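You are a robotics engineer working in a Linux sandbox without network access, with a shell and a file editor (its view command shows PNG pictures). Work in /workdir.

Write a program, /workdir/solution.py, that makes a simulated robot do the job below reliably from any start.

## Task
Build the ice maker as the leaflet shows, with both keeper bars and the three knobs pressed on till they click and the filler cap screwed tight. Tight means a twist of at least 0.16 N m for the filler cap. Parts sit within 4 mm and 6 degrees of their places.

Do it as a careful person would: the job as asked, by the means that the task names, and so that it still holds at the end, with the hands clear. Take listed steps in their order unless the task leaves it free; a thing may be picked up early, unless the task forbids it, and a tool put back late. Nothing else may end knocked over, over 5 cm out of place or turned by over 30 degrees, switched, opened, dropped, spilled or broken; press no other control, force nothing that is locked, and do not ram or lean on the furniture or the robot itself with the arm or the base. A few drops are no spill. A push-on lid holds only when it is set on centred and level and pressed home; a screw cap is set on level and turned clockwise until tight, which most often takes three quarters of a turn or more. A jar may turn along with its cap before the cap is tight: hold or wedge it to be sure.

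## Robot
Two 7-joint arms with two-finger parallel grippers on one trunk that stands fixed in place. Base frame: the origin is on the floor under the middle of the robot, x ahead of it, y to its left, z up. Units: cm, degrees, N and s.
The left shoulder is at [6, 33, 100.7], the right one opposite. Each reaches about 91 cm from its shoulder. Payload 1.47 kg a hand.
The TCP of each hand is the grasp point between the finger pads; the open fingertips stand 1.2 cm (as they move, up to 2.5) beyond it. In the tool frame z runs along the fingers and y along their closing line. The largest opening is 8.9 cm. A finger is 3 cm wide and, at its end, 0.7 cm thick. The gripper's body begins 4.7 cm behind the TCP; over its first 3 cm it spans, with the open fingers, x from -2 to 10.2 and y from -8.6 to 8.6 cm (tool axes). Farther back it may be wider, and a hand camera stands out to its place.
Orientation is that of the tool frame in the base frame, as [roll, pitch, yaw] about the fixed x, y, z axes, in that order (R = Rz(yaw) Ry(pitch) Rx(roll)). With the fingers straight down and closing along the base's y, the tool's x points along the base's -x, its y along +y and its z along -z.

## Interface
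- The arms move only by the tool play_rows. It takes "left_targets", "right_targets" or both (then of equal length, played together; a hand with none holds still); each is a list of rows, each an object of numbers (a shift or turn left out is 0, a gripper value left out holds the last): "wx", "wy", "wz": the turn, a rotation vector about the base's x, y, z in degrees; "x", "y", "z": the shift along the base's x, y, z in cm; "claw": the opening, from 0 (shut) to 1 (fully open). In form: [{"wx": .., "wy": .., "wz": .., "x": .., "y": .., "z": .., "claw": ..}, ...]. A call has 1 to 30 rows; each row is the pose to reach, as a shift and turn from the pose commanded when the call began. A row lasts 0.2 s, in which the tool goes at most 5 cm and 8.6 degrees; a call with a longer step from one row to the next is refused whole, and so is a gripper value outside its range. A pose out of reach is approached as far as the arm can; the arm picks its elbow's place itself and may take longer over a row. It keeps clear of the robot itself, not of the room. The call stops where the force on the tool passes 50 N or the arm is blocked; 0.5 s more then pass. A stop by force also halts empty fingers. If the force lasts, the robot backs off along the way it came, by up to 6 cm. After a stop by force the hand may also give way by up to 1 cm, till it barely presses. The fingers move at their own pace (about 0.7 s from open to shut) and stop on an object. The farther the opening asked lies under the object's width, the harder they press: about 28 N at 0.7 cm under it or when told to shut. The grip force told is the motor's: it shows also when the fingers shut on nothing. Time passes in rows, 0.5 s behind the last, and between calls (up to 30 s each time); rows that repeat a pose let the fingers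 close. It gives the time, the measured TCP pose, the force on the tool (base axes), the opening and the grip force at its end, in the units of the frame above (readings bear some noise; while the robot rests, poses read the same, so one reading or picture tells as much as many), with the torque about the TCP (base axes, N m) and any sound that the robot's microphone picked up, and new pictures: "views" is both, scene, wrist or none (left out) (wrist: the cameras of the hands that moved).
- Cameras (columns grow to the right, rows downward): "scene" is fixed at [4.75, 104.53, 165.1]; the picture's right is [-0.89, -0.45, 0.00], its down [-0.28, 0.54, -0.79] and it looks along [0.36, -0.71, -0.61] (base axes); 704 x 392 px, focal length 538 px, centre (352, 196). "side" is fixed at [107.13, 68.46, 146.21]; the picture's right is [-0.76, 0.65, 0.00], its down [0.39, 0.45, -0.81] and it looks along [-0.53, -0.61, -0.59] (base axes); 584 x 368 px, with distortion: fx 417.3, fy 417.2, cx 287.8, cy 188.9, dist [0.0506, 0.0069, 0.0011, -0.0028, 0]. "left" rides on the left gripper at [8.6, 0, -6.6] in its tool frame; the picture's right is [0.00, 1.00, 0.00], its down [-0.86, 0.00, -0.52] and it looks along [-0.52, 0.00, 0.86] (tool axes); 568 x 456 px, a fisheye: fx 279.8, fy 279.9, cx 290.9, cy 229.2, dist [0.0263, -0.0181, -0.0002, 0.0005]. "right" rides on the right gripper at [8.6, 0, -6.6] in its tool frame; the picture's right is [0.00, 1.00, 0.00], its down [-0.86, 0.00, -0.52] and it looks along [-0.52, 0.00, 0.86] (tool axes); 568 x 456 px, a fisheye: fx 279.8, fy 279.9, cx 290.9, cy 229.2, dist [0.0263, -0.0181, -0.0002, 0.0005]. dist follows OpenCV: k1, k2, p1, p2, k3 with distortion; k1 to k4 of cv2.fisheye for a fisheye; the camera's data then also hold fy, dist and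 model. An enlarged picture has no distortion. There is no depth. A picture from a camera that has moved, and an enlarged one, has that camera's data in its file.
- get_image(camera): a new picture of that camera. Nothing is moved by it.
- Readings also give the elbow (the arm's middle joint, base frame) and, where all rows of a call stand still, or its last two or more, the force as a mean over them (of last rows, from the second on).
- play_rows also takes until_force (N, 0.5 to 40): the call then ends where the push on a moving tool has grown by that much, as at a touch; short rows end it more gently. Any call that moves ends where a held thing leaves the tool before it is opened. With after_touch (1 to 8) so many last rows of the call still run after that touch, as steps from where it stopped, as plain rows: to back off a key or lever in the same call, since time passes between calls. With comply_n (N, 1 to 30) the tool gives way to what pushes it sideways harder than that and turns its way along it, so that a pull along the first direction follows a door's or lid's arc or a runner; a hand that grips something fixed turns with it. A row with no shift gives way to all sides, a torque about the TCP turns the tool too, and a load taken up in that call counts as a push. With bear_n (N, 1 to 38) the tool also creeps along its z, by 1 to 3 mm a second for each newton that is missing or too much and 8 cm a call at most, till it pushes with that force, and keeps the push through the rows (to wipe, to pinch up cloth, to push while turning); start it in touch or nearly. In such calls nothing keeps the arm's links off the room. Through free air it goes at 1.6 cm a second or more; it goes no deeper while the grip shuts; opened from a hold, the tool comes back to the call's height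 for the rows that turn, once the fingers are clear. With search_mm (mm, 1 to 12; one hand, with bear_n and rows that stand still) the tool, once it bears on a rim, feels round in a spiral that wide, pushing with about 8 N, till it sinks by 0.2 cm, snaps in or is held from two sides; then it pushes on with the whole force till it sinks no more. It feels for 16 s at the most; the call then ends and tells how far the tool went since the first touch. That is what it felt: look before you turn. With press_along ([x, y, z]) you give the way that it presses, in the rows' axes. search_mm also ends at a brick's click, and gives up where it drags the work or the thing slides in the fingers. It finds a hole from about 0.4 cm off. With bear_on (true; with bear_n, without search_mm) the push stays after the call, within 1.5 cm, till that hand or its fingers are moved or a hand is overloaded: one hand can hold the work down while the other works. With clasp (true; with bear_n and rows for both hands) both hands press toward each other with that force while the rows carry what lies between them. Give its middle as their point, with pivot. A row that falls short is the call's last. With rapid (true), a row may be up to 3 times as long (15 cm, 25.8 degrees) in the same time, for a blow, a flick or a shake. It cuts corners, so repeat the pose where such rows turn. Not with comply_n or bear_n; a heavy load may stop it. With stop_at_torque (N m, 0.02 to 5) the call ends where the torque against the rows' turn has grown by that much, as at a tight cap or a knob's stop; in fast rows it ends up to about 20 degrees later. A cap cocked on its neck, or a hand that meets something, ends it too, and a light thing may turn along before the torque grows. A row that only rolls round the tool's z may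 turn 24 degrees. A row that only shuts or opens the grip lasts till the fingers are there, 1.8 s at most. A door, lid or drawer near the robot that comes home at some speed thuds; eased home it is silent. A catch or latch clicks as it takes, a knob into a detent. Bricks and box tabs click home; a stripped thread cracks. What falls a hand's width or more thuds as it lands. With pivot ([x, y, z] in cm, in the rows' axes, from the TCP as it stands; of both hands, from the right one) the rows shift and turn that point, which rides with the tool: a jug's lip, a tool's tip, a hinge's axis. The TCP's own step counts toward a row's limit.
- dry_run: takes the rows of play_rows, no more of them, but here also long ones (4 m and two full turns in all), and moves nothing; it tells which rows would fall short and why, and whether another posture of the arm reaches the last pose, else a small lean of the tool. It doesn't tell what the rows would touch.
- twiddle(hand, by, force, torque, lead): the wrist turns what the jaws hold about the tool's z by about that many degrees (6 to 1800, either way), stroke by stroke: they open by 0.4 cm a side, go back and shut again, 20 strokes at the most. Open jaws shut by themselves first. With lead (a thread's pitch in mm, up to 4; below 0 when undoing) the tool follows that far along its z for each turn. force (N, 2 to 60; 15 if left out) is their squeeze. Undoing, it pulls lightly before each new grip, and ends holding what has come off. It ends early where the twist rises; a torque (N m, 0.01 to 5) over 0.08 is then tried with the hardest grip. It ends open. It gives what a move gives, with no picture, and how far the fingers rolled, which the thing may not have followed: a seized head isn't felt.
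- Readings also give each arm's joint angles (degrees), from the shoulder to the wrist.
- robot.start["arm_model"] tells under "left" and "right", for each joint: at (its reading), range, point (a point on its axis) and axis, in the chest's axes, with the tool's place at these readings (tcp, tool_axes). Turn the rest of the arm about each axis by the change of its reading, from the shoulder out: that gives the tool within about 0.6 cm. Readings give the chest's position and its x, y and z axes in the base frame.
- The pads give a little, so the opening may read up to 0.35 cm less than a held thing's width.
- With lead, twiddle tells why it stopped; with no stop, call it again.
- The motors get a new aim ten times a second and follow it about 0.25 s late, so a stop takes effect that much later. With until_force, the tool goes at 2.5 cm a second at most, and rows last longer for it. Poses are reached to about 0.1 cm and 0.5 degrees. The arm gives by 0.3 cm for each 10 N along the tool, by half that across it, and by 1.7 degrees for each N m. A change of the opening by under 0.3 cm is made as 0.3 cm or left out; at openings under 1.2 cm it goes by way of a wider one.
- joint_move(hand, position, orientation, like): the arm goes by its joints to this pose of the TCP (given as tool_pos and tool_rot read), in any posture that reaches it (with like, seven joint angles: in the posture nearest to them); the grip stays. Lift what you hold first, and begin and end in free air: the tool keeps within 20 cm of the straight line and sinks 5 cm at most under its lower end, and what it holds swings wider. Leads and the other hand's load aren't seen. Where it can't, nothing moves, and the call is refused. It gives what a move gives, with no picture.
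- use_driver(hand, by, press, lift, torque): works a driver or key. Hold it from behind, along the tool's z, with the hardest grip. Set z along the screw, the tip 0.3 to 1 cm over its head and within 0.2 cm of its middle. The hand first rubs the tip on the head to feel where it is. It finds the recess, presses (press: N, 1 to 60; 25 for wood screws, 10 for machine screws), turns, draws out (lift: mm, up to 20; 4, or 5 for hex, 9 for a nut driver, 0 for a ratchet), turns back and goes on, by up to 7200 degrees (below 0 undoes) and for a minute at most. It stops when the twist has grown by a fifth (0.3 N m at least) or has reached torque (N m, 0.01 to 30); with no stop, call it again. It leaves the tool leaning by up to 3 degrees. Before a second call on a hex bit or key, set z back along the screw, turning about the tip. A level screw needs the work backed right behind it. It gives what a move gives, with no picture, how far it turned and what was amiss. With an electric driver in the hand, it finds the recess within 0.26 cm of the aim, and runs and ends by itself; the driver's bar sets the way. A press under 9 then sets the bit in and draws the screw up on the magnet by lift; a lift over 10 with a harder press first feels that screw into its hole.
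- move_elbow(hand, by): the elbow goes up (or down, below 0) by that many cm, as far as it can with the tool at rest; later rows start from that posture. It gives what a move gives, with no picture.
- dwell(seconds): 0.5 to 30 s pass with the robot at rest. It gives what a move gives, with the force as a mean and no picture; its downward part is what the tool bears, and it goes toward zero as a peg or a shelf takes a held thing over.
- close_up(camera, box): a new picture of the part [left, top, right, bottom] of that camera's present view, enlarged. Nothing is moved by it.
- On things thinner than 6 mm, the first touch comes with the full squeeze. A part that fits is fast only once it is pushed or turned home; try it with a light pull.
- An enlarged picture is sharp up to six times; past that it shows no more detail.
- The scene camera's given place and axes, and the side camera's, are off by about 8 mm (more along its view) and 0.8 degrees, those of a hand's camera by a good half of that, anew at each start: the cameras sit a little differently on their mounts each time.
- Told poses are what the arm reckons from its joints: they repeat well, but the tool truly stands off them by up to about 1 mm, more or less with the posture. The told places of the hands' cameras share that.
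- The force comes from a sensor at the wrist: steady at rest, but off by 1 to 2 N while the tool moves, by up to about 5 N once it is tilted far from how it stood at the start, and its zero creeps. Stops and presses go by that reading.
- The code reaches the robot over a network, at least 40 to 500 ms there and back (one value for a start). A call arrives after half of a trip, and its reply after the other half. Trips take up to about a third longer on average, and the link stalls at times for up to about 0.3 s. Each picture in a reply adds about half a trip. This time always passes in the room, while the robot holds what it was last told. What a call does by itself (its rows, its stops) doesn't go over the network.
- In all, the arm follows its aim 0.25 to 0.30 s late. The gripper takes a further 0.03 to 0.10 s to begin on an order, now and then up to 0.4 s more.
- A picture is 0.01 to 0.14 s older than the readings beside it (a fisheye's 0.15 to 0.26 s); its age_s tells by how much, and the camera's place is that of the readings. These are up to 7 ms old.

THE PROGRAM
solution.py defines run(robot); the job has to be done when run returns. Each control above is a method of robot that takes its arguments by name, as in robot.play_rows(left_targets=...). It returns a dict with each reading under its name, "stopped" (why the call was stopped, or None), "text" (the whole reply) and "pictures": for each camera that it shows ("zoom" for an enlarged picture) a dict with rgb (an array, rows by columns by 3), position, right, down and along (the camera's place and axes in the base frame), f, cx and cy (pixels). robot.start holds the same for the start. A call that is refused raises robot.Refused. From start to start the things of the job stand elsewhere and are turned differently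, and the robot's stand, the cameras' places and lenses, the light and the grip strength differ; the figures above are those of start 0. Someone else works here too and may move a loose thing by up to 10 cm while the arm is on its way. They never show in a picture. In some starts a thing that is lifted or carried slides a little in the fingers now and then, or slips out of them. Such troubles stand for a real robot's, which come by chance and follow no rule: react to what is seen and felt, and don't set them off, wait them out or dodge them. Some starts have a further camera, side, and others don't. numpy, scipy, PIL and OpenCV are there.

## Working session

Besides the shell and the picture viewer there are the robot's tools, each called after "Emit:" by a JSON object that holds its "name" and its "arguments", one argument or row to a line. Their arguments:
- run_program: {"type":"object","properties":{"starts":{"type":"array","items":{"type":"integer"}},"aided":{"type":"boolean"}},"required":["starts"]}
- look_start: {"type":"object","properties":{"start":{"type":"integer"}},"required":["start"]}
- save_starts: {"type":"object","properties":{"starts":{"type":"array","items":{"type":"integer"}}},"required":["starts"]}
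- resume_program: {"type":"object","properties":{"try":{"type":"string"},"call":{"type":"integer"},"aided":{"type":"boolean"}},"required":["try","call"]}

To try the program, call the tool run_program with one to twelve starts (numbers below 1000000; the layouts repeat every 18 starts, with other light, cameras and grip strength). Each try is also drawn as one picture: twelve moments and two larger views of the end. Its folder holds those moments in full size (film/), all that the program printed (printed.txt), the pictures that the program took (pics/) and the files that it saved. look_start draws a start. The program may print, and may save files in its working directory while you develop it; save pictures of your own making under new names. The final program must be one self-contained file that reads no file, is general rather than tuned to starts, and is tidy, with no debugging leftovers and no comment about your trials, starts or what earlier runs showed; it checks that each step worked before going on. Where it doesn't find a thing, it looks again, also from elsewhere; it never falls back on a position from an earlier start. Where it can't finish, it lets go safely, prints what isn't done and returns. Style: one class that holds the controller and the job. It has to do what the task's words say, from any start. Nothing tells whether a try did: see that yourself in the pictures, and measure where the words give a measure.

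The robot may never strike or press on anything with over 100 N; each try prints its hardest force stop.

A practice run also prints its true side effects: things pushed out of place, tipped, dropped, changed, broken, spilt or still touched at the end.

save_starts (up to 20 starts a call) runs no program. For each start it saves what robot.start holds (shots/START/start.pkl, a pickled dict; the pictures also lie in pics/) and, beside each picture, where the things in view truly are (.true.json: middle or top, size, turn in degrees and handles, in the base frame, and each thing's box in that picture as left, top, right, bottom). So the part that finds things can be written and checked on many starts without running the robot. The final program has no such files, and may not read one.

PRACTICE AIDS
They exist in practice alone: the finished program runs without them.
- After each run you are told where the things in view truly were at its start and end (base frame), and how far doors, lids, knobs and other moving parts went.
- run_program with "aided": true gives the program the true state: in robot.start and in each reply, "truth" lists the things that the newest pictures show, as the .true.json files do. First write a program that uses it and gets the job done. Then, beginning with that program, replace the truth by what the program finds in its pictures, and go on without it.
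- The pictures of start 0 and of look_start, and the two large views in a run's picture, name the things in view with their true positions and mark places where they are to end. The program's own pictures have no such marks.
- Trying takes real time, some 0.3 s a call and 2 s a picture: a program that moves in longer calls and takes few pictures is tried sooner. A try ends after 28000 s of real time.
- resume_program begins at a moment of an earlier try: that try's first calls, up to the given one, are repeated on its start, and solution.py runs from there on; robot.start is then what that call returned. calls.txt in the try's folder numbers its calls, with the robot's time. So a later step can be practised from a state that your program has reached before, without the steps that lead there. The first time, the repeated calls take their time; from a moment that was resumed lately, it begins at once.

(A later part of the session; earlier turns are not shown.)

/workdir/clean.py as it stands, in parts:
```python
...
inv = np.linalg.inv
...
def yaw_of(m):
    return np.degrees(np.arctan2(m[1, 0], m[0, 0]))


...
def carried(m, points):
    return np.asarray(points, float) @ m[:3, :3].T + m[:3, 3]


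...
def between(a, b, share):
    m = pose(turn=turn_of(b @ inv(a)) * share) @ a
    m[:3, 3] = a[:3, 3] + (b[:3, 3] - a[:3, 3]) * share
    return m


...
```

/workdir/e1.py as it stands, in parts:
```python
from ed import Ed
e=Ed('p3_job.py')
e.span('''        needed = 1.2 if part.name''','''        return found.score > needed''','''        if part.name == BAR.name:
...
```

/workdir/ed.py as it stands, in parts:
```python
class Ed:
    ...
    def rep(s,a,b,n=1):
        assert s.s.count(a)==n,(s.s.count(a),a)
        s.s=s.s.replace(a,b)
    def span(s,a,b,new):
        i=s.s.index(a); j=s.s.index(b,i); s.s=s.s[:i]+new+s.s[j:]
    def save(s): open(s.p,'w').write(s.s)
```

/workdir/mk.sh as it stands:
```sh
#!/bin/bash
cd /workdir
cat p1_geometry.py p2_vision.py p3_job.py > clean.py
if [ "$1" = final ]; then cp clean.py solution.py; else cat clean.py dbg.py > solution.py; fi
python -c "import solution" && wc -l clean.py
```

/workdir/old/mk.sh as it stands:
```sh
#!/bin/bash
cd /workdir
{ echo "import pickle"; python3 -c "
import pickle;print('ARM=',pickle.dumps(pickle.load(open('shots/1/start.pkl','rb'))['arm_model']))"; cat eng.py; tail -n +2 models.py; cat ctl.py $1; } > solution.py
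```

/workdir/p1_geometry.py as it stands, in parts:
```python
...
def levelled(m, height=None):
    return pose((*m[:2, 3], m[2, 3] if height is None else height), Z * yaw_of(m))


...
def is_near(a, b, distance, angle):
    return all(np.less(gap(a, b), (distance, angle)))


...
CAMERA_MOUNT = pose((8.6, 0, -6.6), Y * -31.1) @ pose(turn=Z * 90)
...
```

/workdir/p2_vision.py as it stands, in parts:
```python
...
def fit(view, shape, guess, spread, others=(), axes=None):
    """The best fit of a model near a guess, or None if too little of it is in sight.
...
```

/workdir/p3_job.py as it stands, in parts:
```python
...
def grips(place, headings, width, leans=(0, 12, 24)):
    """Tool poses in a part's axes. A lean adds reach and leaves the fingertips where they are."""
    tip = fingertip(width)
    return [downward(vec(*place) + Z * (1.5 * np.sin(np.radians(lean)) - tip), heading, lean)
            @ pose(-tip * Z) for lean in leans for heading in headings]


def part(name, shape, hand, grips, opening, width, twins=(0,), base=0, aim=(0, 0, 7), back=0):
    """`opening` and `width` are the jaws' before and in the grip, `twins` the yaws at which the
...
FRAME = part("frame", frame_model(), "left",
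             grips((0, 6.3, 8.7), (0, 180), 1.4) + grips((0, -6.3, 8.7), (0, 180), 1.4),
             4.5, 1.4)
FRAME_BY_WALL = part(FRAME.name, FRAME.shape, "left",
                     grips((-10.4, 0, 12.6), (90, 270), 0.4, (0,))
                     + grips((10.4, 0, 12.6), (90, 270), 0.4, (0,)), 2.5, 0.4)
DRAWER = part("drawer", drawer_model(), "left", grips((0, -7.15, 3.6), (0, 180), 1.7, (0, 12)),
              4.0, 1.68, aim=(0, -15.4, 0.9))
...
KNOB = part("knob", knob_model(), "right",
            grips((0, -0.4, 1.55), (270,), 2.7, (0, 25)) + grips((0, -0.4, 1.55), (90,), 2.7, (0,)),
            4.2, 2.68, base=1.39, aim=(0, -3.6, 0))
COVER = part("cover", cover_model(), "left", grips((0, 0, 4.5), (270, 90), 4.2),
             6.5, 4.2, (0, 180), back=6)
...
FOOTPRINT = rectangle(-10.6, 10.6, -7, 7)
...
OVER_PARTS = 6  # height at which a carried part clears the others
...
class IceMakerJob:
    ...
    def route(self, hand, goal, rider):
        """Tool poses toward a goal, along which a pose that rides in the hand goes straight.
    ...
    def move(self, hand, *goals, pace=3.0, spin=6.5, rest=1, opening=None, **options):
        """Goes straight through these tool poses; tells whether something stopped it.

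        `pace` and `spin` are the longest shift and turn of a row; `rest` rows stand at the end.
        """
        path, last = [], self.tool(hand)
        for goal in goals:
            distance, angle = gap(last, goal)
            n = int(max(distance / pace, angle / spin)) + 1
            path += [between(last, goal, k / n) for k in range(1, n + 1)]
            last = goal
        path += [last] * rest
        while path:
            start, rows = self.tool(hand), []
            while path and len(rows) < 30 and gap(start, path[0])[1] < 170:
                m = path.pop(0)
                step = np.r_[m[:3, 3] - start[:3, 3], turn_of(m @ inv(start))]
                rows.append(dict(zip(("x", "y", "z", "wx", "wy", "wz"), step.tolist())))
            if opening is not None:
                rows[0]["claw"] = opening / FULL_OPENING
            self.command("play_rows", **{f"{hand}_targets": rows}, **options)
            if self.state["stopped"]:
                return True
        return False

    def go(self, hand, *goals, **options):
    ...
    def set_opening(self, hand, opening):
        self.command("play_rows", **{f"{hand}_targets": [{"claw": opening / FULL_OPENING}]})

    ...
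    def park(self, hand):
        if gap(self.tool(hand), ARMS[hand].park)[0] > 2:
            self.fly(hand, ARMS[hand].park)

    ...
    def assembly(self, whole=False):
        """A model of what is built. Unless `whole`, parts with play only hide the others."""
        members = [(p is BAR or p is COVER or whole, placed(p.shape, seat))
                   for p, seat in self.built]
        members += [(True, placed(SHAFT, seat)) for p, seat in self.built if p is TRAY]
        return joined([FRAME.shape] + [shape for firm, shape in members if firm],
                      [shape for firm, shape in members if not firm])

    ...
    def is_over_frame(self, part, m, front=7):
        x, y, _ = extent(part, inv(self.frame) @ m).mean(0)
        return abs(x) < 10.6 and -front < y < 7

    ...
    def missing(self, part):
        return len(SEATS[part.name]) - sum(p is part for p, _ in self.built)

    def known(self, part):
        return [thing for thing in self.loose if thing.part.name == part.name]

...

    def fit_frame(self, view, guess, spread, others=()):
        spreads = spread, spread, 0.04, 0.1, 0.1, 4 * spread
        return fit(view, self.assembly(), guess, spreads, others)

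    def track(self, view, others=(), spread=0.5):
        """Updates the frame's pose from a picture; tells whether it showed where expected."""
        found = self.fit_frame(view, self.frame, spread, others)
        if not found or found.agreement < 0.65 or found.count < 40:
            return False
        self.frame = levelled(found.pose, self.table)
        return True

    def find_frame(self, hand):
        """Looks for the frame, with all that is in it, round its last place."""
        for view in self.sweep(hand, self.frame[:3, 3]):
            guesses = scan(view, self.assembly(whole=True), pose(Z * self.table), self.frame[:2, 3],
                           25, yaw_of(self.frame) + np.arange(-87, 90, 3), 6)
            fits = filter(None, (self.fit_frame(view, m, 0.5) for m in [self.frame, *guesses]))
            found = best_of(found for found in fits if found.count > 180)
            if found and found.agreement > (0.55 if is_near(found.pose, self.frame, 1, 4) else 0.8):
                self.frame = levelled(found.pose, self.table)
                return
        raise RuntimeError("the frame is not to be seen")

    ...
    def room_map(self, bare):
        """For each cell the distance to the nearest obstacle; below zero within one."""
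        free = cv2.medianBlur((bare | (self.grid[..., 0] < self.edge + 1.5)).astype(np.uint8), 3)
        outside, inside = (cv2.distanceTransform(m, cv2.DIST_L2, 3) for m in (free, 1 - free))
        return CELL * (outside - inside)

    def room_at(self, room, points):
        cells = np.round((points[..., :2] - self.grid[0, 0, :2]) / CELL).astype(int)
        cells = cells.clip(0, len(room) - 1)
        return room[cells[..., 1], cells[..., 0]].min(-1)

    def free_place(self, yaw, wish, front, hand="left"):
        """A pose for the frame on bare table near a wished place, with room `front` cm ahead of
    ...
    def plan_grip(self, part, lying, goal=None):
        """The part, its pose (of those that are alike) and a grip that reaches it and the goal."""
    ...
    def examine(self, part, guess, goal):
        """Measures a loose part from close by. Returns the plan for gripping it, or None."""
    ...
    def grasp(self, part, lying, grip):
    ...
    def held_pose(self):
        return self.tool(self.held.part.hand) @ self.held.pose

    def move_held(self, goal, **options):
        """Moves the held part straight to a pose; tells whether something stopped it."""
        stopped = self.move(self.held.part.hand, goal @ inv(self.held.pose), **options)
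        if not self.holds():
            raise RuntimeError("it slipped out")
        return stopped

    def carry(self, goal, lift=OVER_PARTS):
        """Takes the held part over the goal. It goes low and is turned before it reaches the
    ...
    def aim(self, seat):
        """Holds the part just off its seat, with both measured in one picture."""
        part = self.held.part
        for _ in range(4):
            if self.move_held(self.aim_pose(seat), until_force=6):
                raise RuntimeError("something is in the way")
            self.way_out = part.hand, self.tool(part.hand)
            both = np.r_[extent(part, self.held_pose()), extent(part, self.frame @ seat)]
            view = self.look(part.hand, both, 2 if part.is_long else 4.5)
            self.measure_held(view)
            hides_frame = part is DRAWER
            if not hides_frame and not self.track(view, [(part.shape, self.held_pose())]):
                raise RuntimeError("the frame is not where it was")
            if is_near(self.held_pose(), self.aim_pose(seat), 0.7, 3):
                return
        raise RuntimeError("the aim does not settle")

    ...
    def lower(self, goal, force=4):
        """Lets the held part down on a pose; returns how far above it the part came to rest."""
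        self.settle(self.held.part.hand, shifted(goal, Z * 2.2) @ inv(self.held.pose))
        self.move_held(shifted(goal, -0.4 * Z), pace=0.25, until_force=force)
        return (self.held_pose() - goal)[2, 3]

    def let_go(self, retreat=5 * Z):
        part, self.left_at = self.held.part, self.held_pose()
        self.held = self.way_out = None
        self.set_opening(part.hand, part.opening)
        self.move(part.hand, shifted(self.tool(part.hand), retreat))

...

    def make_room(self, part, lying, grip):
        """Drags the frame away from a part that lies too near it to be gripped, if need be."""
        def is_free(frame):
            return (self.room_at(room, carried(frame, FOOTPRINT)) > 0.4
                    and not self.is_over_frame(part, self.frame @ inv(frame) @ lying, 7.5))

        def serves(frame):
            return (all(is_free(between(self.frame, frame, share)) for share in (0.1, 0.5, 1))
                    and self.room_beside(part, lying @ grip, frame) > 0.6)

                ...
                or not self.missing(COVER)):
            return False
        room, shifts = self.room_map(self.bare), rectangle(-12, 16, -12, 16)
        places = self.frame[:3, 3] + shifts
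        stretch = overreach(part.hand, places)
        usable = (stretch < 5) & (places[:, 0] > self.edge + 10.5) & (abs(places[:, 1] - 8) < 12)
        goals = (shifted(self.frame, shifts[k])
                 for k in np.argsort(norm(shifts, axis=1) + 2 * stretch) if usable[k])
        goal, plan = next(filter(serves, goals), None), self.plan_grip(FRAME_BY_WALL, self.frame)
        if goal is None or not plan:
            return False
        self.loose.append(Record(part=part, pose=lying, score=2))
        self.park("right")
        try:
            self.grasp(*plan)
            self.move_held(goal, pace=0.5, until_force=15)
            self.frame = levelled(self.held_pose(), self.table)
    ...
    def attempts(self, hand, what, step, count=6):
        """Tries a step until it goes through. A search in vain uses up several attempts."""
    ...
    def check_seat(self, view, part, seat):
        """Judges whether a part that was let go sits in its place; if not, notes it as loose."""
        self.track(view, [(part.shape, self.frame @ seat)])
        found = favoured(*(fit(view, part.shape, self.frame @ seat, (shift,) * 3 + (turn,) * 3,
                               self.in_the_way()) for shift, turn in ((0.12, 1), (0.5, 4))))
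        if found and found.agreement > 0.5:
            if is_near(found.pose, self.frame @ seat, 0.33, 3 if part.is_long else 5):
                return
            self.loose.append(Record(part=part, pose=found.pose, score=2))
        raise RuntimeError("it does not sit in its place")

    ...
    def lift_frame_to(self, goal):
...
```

```bash
cd /workdir && cp p1_geometry.py old/p1_029.py && cp p2_vision.py old/p2_029.py && cp p3_job.py old/p3_029.py && cat > e4.py <<'EOF'
from ed import Ed
e=Ed('p3_job.py')
e.rep('''                     grips((-10.4, 0, 12.6), (90, 270), 0.4, (0,))
                     + grips((10.4, 0, 12.6), (90, 270), 0.4, (0,)), 2.5, 0.4)''',
'''                     grips((-10.4, 0, 12.6), (90, 270), 0.4, (0, 18, 36))
                     + grips((10.4, 0, 12.6), (90, 270), 0.4, (0, 18, 36)), 3.5, 0.4)''')
e.rep('''    def fit_frame(self, view, guess, spread, others=()):
        spreads = spread, spread, 0.04, 0.1, 0.1, 4 * spread
        return fit(view, self.assembly(), guess, spreads, others)
''','''    def fit_frame(self, view, guess, spread, others=()):
        """Fits the assembly. It stands on the table, as far as the camera's place is known."""
        doubt = 8 if np.allclose(view.camera, view.tool @ CAMERA_MOUNT) else 1
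        spreads = spread, spread, 0.04 * doubt, 0.1 * doubt, 0.1 * doubt, 4 * spread
        return fit(view, self.assembly(), guess, spreads, others)
''')
e.rep('''        """Looks for the frame, with all that is in it, round its last place."""
''','''        """Looks for the frame, with all that is in it, round its last place. One that the loose
        cover hides is measured when that has been lifted."""
        is_covered = (self.missing(COVER) and not self.missing(KNOB) and self.left_at is not None
                      and self.is_over_frame(COVER, self.left_at))
''')
e.rep('''                self.frame = levelled(found.pose, self.table)
                return
        raise RuntimeError("the frame is not to be seen")
''','''                self.frame = levelled(found.pose, self.table)
                return
            if is_covered:
                return
        raise RuntimeError("the frame is not to be seen")
''')
e.rep('''            hides_frame = part is DRAWER
            if not hides_frame and not self.track(view, [(part.shape, self.held_pose())]):
                raise RuntimeError("the frame is not where it was")
''','''            hides_frame, others = part is DRAWER, [(part.shape, self.held_pose())]
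            if not (hides_frame or self.track(view, others) or self.track(view, others, 1.5)):
                raise RuntimeError("the frame is not where it was")
''')
e.rep('''    def make_room(self, part, lying, grip):
''','''    def drag_frame(self, goal, hand):
        """Drags the frame by a side wall, and looks with a hand where it has come to stand."""
        plan = self.plan_grip(FRAME_BY_WALL, self.frame)
        if not plan:
            raise RuntimeError("the frame is out of reach")
        self.park("right")
        try:
            self.grasp(*plan)
            self.move_held(goal, pace=0.5, until_force=15)
            self.frame = levelled(self.held_pose(), self.table)
        finally:
            self.held = self.way_out = None
            self.set_opening("left", FRAME_BY_WALL.opening)
            self.park("left")
        self.missed = []
        self.find_frame(hand)

    def make_room(self, part, lying, grip):
''')
e.span('''        goal, plan = next(filter(serves, goals), None)''','''        return True

    def recover''','''        goal = next(filter(serves, goals), None)
        if goal is None or not self.plan_grip(FRAME_BY_WALL, self.frame):
            return False
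        self.loose.append(Record(part=part, pose=lying, score=2))
        self.drag_frame(goal, part.hand)
''')
e.rep('''        if found and found.agreement > 0.5:
            if is_near(found.pose, self.frame @ seat, 0.33''','''        if found and found.agreement > 0.5:
            if part is COVER and is_near(found.pose, self.frame @ seat, 1.5, 5):
                self.frame = levelled(found.pose, self.table)  # hidden, but the cover fits closely
            if is_near(found.pose, self.frame @ seat, 0.33''')
e.save()
EOF
cat ed.py
```

```text
class Ed:
    def __init__(s,p): s.p=p; s.s=open(p).read()
    def rep(s,a,b,n=1):
        assert s.s.count(a)==n,(s.s.count(a),a)
        s.s=s.s.replace(a,b)
    def span(s,a,b,new):
        i=s.s.index(a); j=s.s.index(b,i); s.s=s.s[:i]+new+s.s[j:]
    def save(s): open(s.p,'w').write(s.s)
```

```bash
cd /workdir && python - <<'EOF'
s=open('e4.py').read()
s=s.replace("e.save()\n",'''e.span(\'\'\'    def move_frame(self, yaw, wish, front, hand):\'\'\',\'\'\'    def stand_frame_for_drawer\'\'\',\'\'\'    def lift_frame_to(self, goal):
        if not self.held:
            plan = self.examine(FRAME, self.frame, goal)
            if not plan:
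                raise RuntimeError("it is not where it was")
            self.frame = plan[1]
            self.grasp(*plan)
        rider = self.held.pose
        swept = np.concatenate([carried(tool @ rider, np.r_[FOOTPRINT, FOOTPRINT - Y])
                                for tool in self.route("left", goal @ inv(rider), rider)])
        is_free = self.room_at(self.room_map(self.bare), swept) > 0.5
        self.carry(goal, 1.5 if is_free else OVER_PARTS)
        self.frame = levelled(self.held_pose(), self.table)
        self.lower(goal, 5)
        self.frame = self.stand = goal
        self.let_go()

    def move_frame(self, yaw, wish, front, hand):
        """Stands the frame on a free place. If no one grip reaches both places, it is first lifted
        or else dragged to one nearer the robot."""
        def step():
            for _ in range(3):
                if self.plan_grip(FRAME, self.frame, goal):
                    return self.lift_frame_to(goal)
                halfway = self.free_place(yaw_of(between(self.frame, goal, 0.5)), near, 0)
                if self.held or self.plan_grip(FRAME, self.frame, halfway):
                    self.lift_frame_to(halfway)
                else:
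                    self.drag_frame(self.free_place(yaw_of(self.frame), near, 0), "left")
            raise RuntimeError("it is out of reach")

        goal, near = self.free_place(yaw, wish, front, hand), (self.edge + 14, wish[1])
        self.attempts("left", "moving the frame", step)
        self.left_at, self.missed, self.upset = None, [], False

\'\'\')
e.save()
''')
open('e4.py','w').write(s)
EOF
python e4.py && ./mk.sh && grep -n "def make_room" -A32 p3_job.py | tail -16 && awk 'length>100' p3_job.py; cat mock.py | head -80
```

```text
1947 clean.py
990-        goals = (shifted(self.frame, shifts[k])
991-                 for k in np.argsort(norm(shifts, axis=1) + 2 * stretch) if usable[k])
992-        goal = next(filter(serves, goals), None)
993-        if goal is None or not self.plan_grip(FRAME_BY_WALL, self.frame):
994-            return False
995-        self.loose.append(Record(part=part, pose=lying, score=2))
996-        self.drag_frame(goal, part.hand)
997-        return True
998-
999-    def recover(self, hand):
1000-        """Backs off after a setback. A part still held is put back if it has had one before."""
1001-        self.upset = True
1002-        if not self.holds():
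1003-            if self.held:
1004-                self.left_at, self.held = self.held_pose(), None
1005-            self.set_opening(hand, min(FULL_OPENING, self.opening(hand) + 1.5))
# kinematic mock of the whole job on random layouts: mock.py from to [-v]
import sys,pickle,io,contextlib,time,numpy as np,clean
from clean import *
ST=pickle.load(open('shots/12/start.pkl','rb'))
VERB='-v' in sys.argv
def layout(seed):
    r=np.random.default_rng(seed);edge=r.uniform(28,44.5);bx=edge+20;by=r.choice([-18,-23,-28]);W=[]
    odd=lambda y,p=.12:r.uniform(-180,180) if r.random()<p else y+r.normal()*2
    flip=lambda y,p=.2:y+180*(r.random()<p)+r.normal()*3
    add=lambda p,x,y,z,yaw:W.append(Record(part=p,pose=pose((x,y,z),Z*yaw),built=False))
    ty=r.uniform(30,42);tx=edge+21.5
    while True:
        f=pose((edge+r.uniform(18,28),r.uniform(2,17),74),Z*r.uniform(-180,180));ys=carried(f,FOOTPRINT)[:,1]
        if ys.max()<ty-13 and ys.min()>by+15.5: break
        ty+=.05;by-=.02
    W.append(Record(part=FRAME,pose=f,built=False))
    add(DRAWER,tx-9.5+r.normal()*1.5,ty+r.uniform(-2,8),74.8,r.choice([-90,-90,90,180])+r.normal()*9)
    add(COVER,tx+9.5,ty+r.normal()*2,74.8,r.choice([-90,-90,90,0])+r.normal()*6)
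    while clearance(carried(inv(W[2].pose),extent(DRAWER,W[1].pose)*(1,1,0)+75.5*Z),COVER.shape.solids)<1: W[2].pose[0,3]+=.3;W[1].pose[0,3]-=.3
    for k in (-1,0,1): add(TRAY,bx+8.1,by+8.8*k,74.8,flip(-90))
    add(BAR,bx-3.4,by,74.8,flip(-90));add(BAR,bx-7.6,by+r.choice([0,0,6,-6]),74.8,flip(-90))
    for k in (11.8,6.2,.6): add(KNOB,bx-13.8,by+k,76.19,odd(-90))
    add(STRAINER,bx-13.5,by-5,74.8,0);add(CAP,bx-13.5,by-11.4,74.8,0)
    return Record(things=W,edge=edge,boards=[(bx,by,17.2,14.5),(tx,ty,18.5,12.5)],rng=r)
class Robot:
    class Refused(Exception): pass
    def __init__(s,w):
        s.w=w;s.start=dict(ST);s.k=IceMakerJob.__new__(IceMakerJob);s.k.robot=s;s.k.state=ST;s.notes=[];s.job=None;s.n=0
        s.q={h:vec(*ST[h+'_joint angles']) for h in ARMS};s.o={h:8.9 for h in ARMS};s.hold={h:None for h in ARMS};s.turned=0;s.ctx=''
        s.start.update(s.reply())
    def T(s,h): return s.k.chain(h,s.q[h])[2]
    def reply(s,stopped=None,text=''):
        d={'stopped':stopped,'text':text,'chest position':ST['chest position']}
        for h in ARMS:
            t=s.T(h);d.update({h+'_tool_pos':t[:3,3].tolist(),h+'_tool_rot':Rotation.from_matrix(t[:3,:3]).as_euler('xyz',True).tolist(),h+'_gripper_width':s.o[h],h+'_joint angles':s.q[h].tolist(),h+'_contact_force':[0,0,0],h+'_torque':[0,0,.3*(s.turned>320 and s.o[h]<5)]})
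        return d
    def note(s,t):
        t=s.ctx+': '+t
        if not any(n[:len(s.ctx)+14]==t[:len(s.ctx)+14] for n in s.notes): s.notes.append(t)
        if VERB: print('   NOTE',t,file=sys.stderr)
    def ik(s,h,goal):
        lo,hi=np.transpose(ST['arm_model'][h]['range']);lo=lo+1.;hi=hi-1.;lo[3]=20;q=s.q[h].copy();start=s.T(h);d,a=gap(start,goal);n=int(max(d/2,a/6))+1
        for k in list(range(1,n+1))+[n]*6:
            g=between(start,goal,k/n);p,ax,t=s.k.chain(h,q);e=np.r_[(g-t)[:3,3]/100,np.radians(turn_of(g@inv(t)))]
            if k==n and norm(e)<1e-4: break
            Jm=np.r_[np.cross(ax,t[:3,3]-p).T/100,ax.T]
            for _ in range(3):
                dq=np.degrees(Jm.T@np.linalg.solve(Jm@Jm.T+1e-5*np.eye(6),e));bad=(q+dq<lo)|(q+dq>hi)
                if not bad.any(): break
                Jm[:,bad]=0
            q=np.clip(q+dq*min(1,20/(abs(dq).max()+1e-9)),lo,hi)
        s.q[h]=q
    def follow(s,h):
        if s.hold[h]:
            th,rel=s.hold[h];new=s.T(h)@rel
            if th.part is FRAME:
                for o in s.w.things:
                    if o.built: o.pose=new@inv(th.pose)@o.pose
            th.pose=new
    def collide(s,h):
        t=s.T(h);held=s.hold[h] and s.hold[h][0];pts=carried(t,hand_outline(s.o[h],s.o[h]))
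        if pts[:,2].min()<74: s.note('hand under table')
        mine=extent(held.part,held.pose)[::2] if held else None
        for o in s.w.things:
            if o is held or (o.built and held and held.part is FRAME) or norm((o.pose-t)[:2,3])>32: continue
            sol=o.part.shape.solids+([box(-9.9,9.9,-6.5,6.5,0,4.3)] if o.part is DRAWER and not o.built and s.ctx!='push' else [])
            if s.ctx not in('grasp','press','push','cap','letgo') and clearance(carried(inv(o.pose),pts),sol)<-.15: s.note('%s hand hits %s'%(h,o.part.name))
            if held and s.ctx.startswith('carry') and clearance(carried(inv(o.pose),mine),sol)<-.1 and not s.ctx.endswith('!'): s.note('%s hits %s'%(held.part.name,o.part.name))
        a,b=[s.k.chain(x,s.q[x])[0] for x in ARMS];A,B=[np.concatenate([np.linspace(c[3],c[5],5),np.linspace(c[5],s.T(x)[:3,3],4)[:-1]]) for c,x in ((a,'left'),(b,'right'))]
        d=norm(A[:,None]-B,axis=2).min()
        if d<13: s.note('arms near %.0f'%d)
    def claw(s,h,w):
        t=s.T(h)
        if w>1 or s.o[h]<.1 and w>0:
            if s.hold[h] and w>s.o[h]:
                th=s.hold[h][0];s.hold[h]=None;f=s.w.things[0].pose
                if th.part is FRAME: 
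                    new=levelled(th.pose,74)
                    for o in s.w.things:
                        if o.built: o.pose=new@inv(th.pose)@o.pose
```

```bash
cd /workdir && python mock.py 0 4 2>&1 | tail -8
```

```text
0 edge 39 F(60,8,-170) ok  11s
1 edge 36 F(64,7,-28) ok  10s
2 edge 32 F(51,11,82) ok  11s
3 edge 29 F(49,8,6) ok ['grasp: HEMMED knob [ -6.9 -16.2   2.2] yaw 75', 'knob: hand under table'] 12s
```

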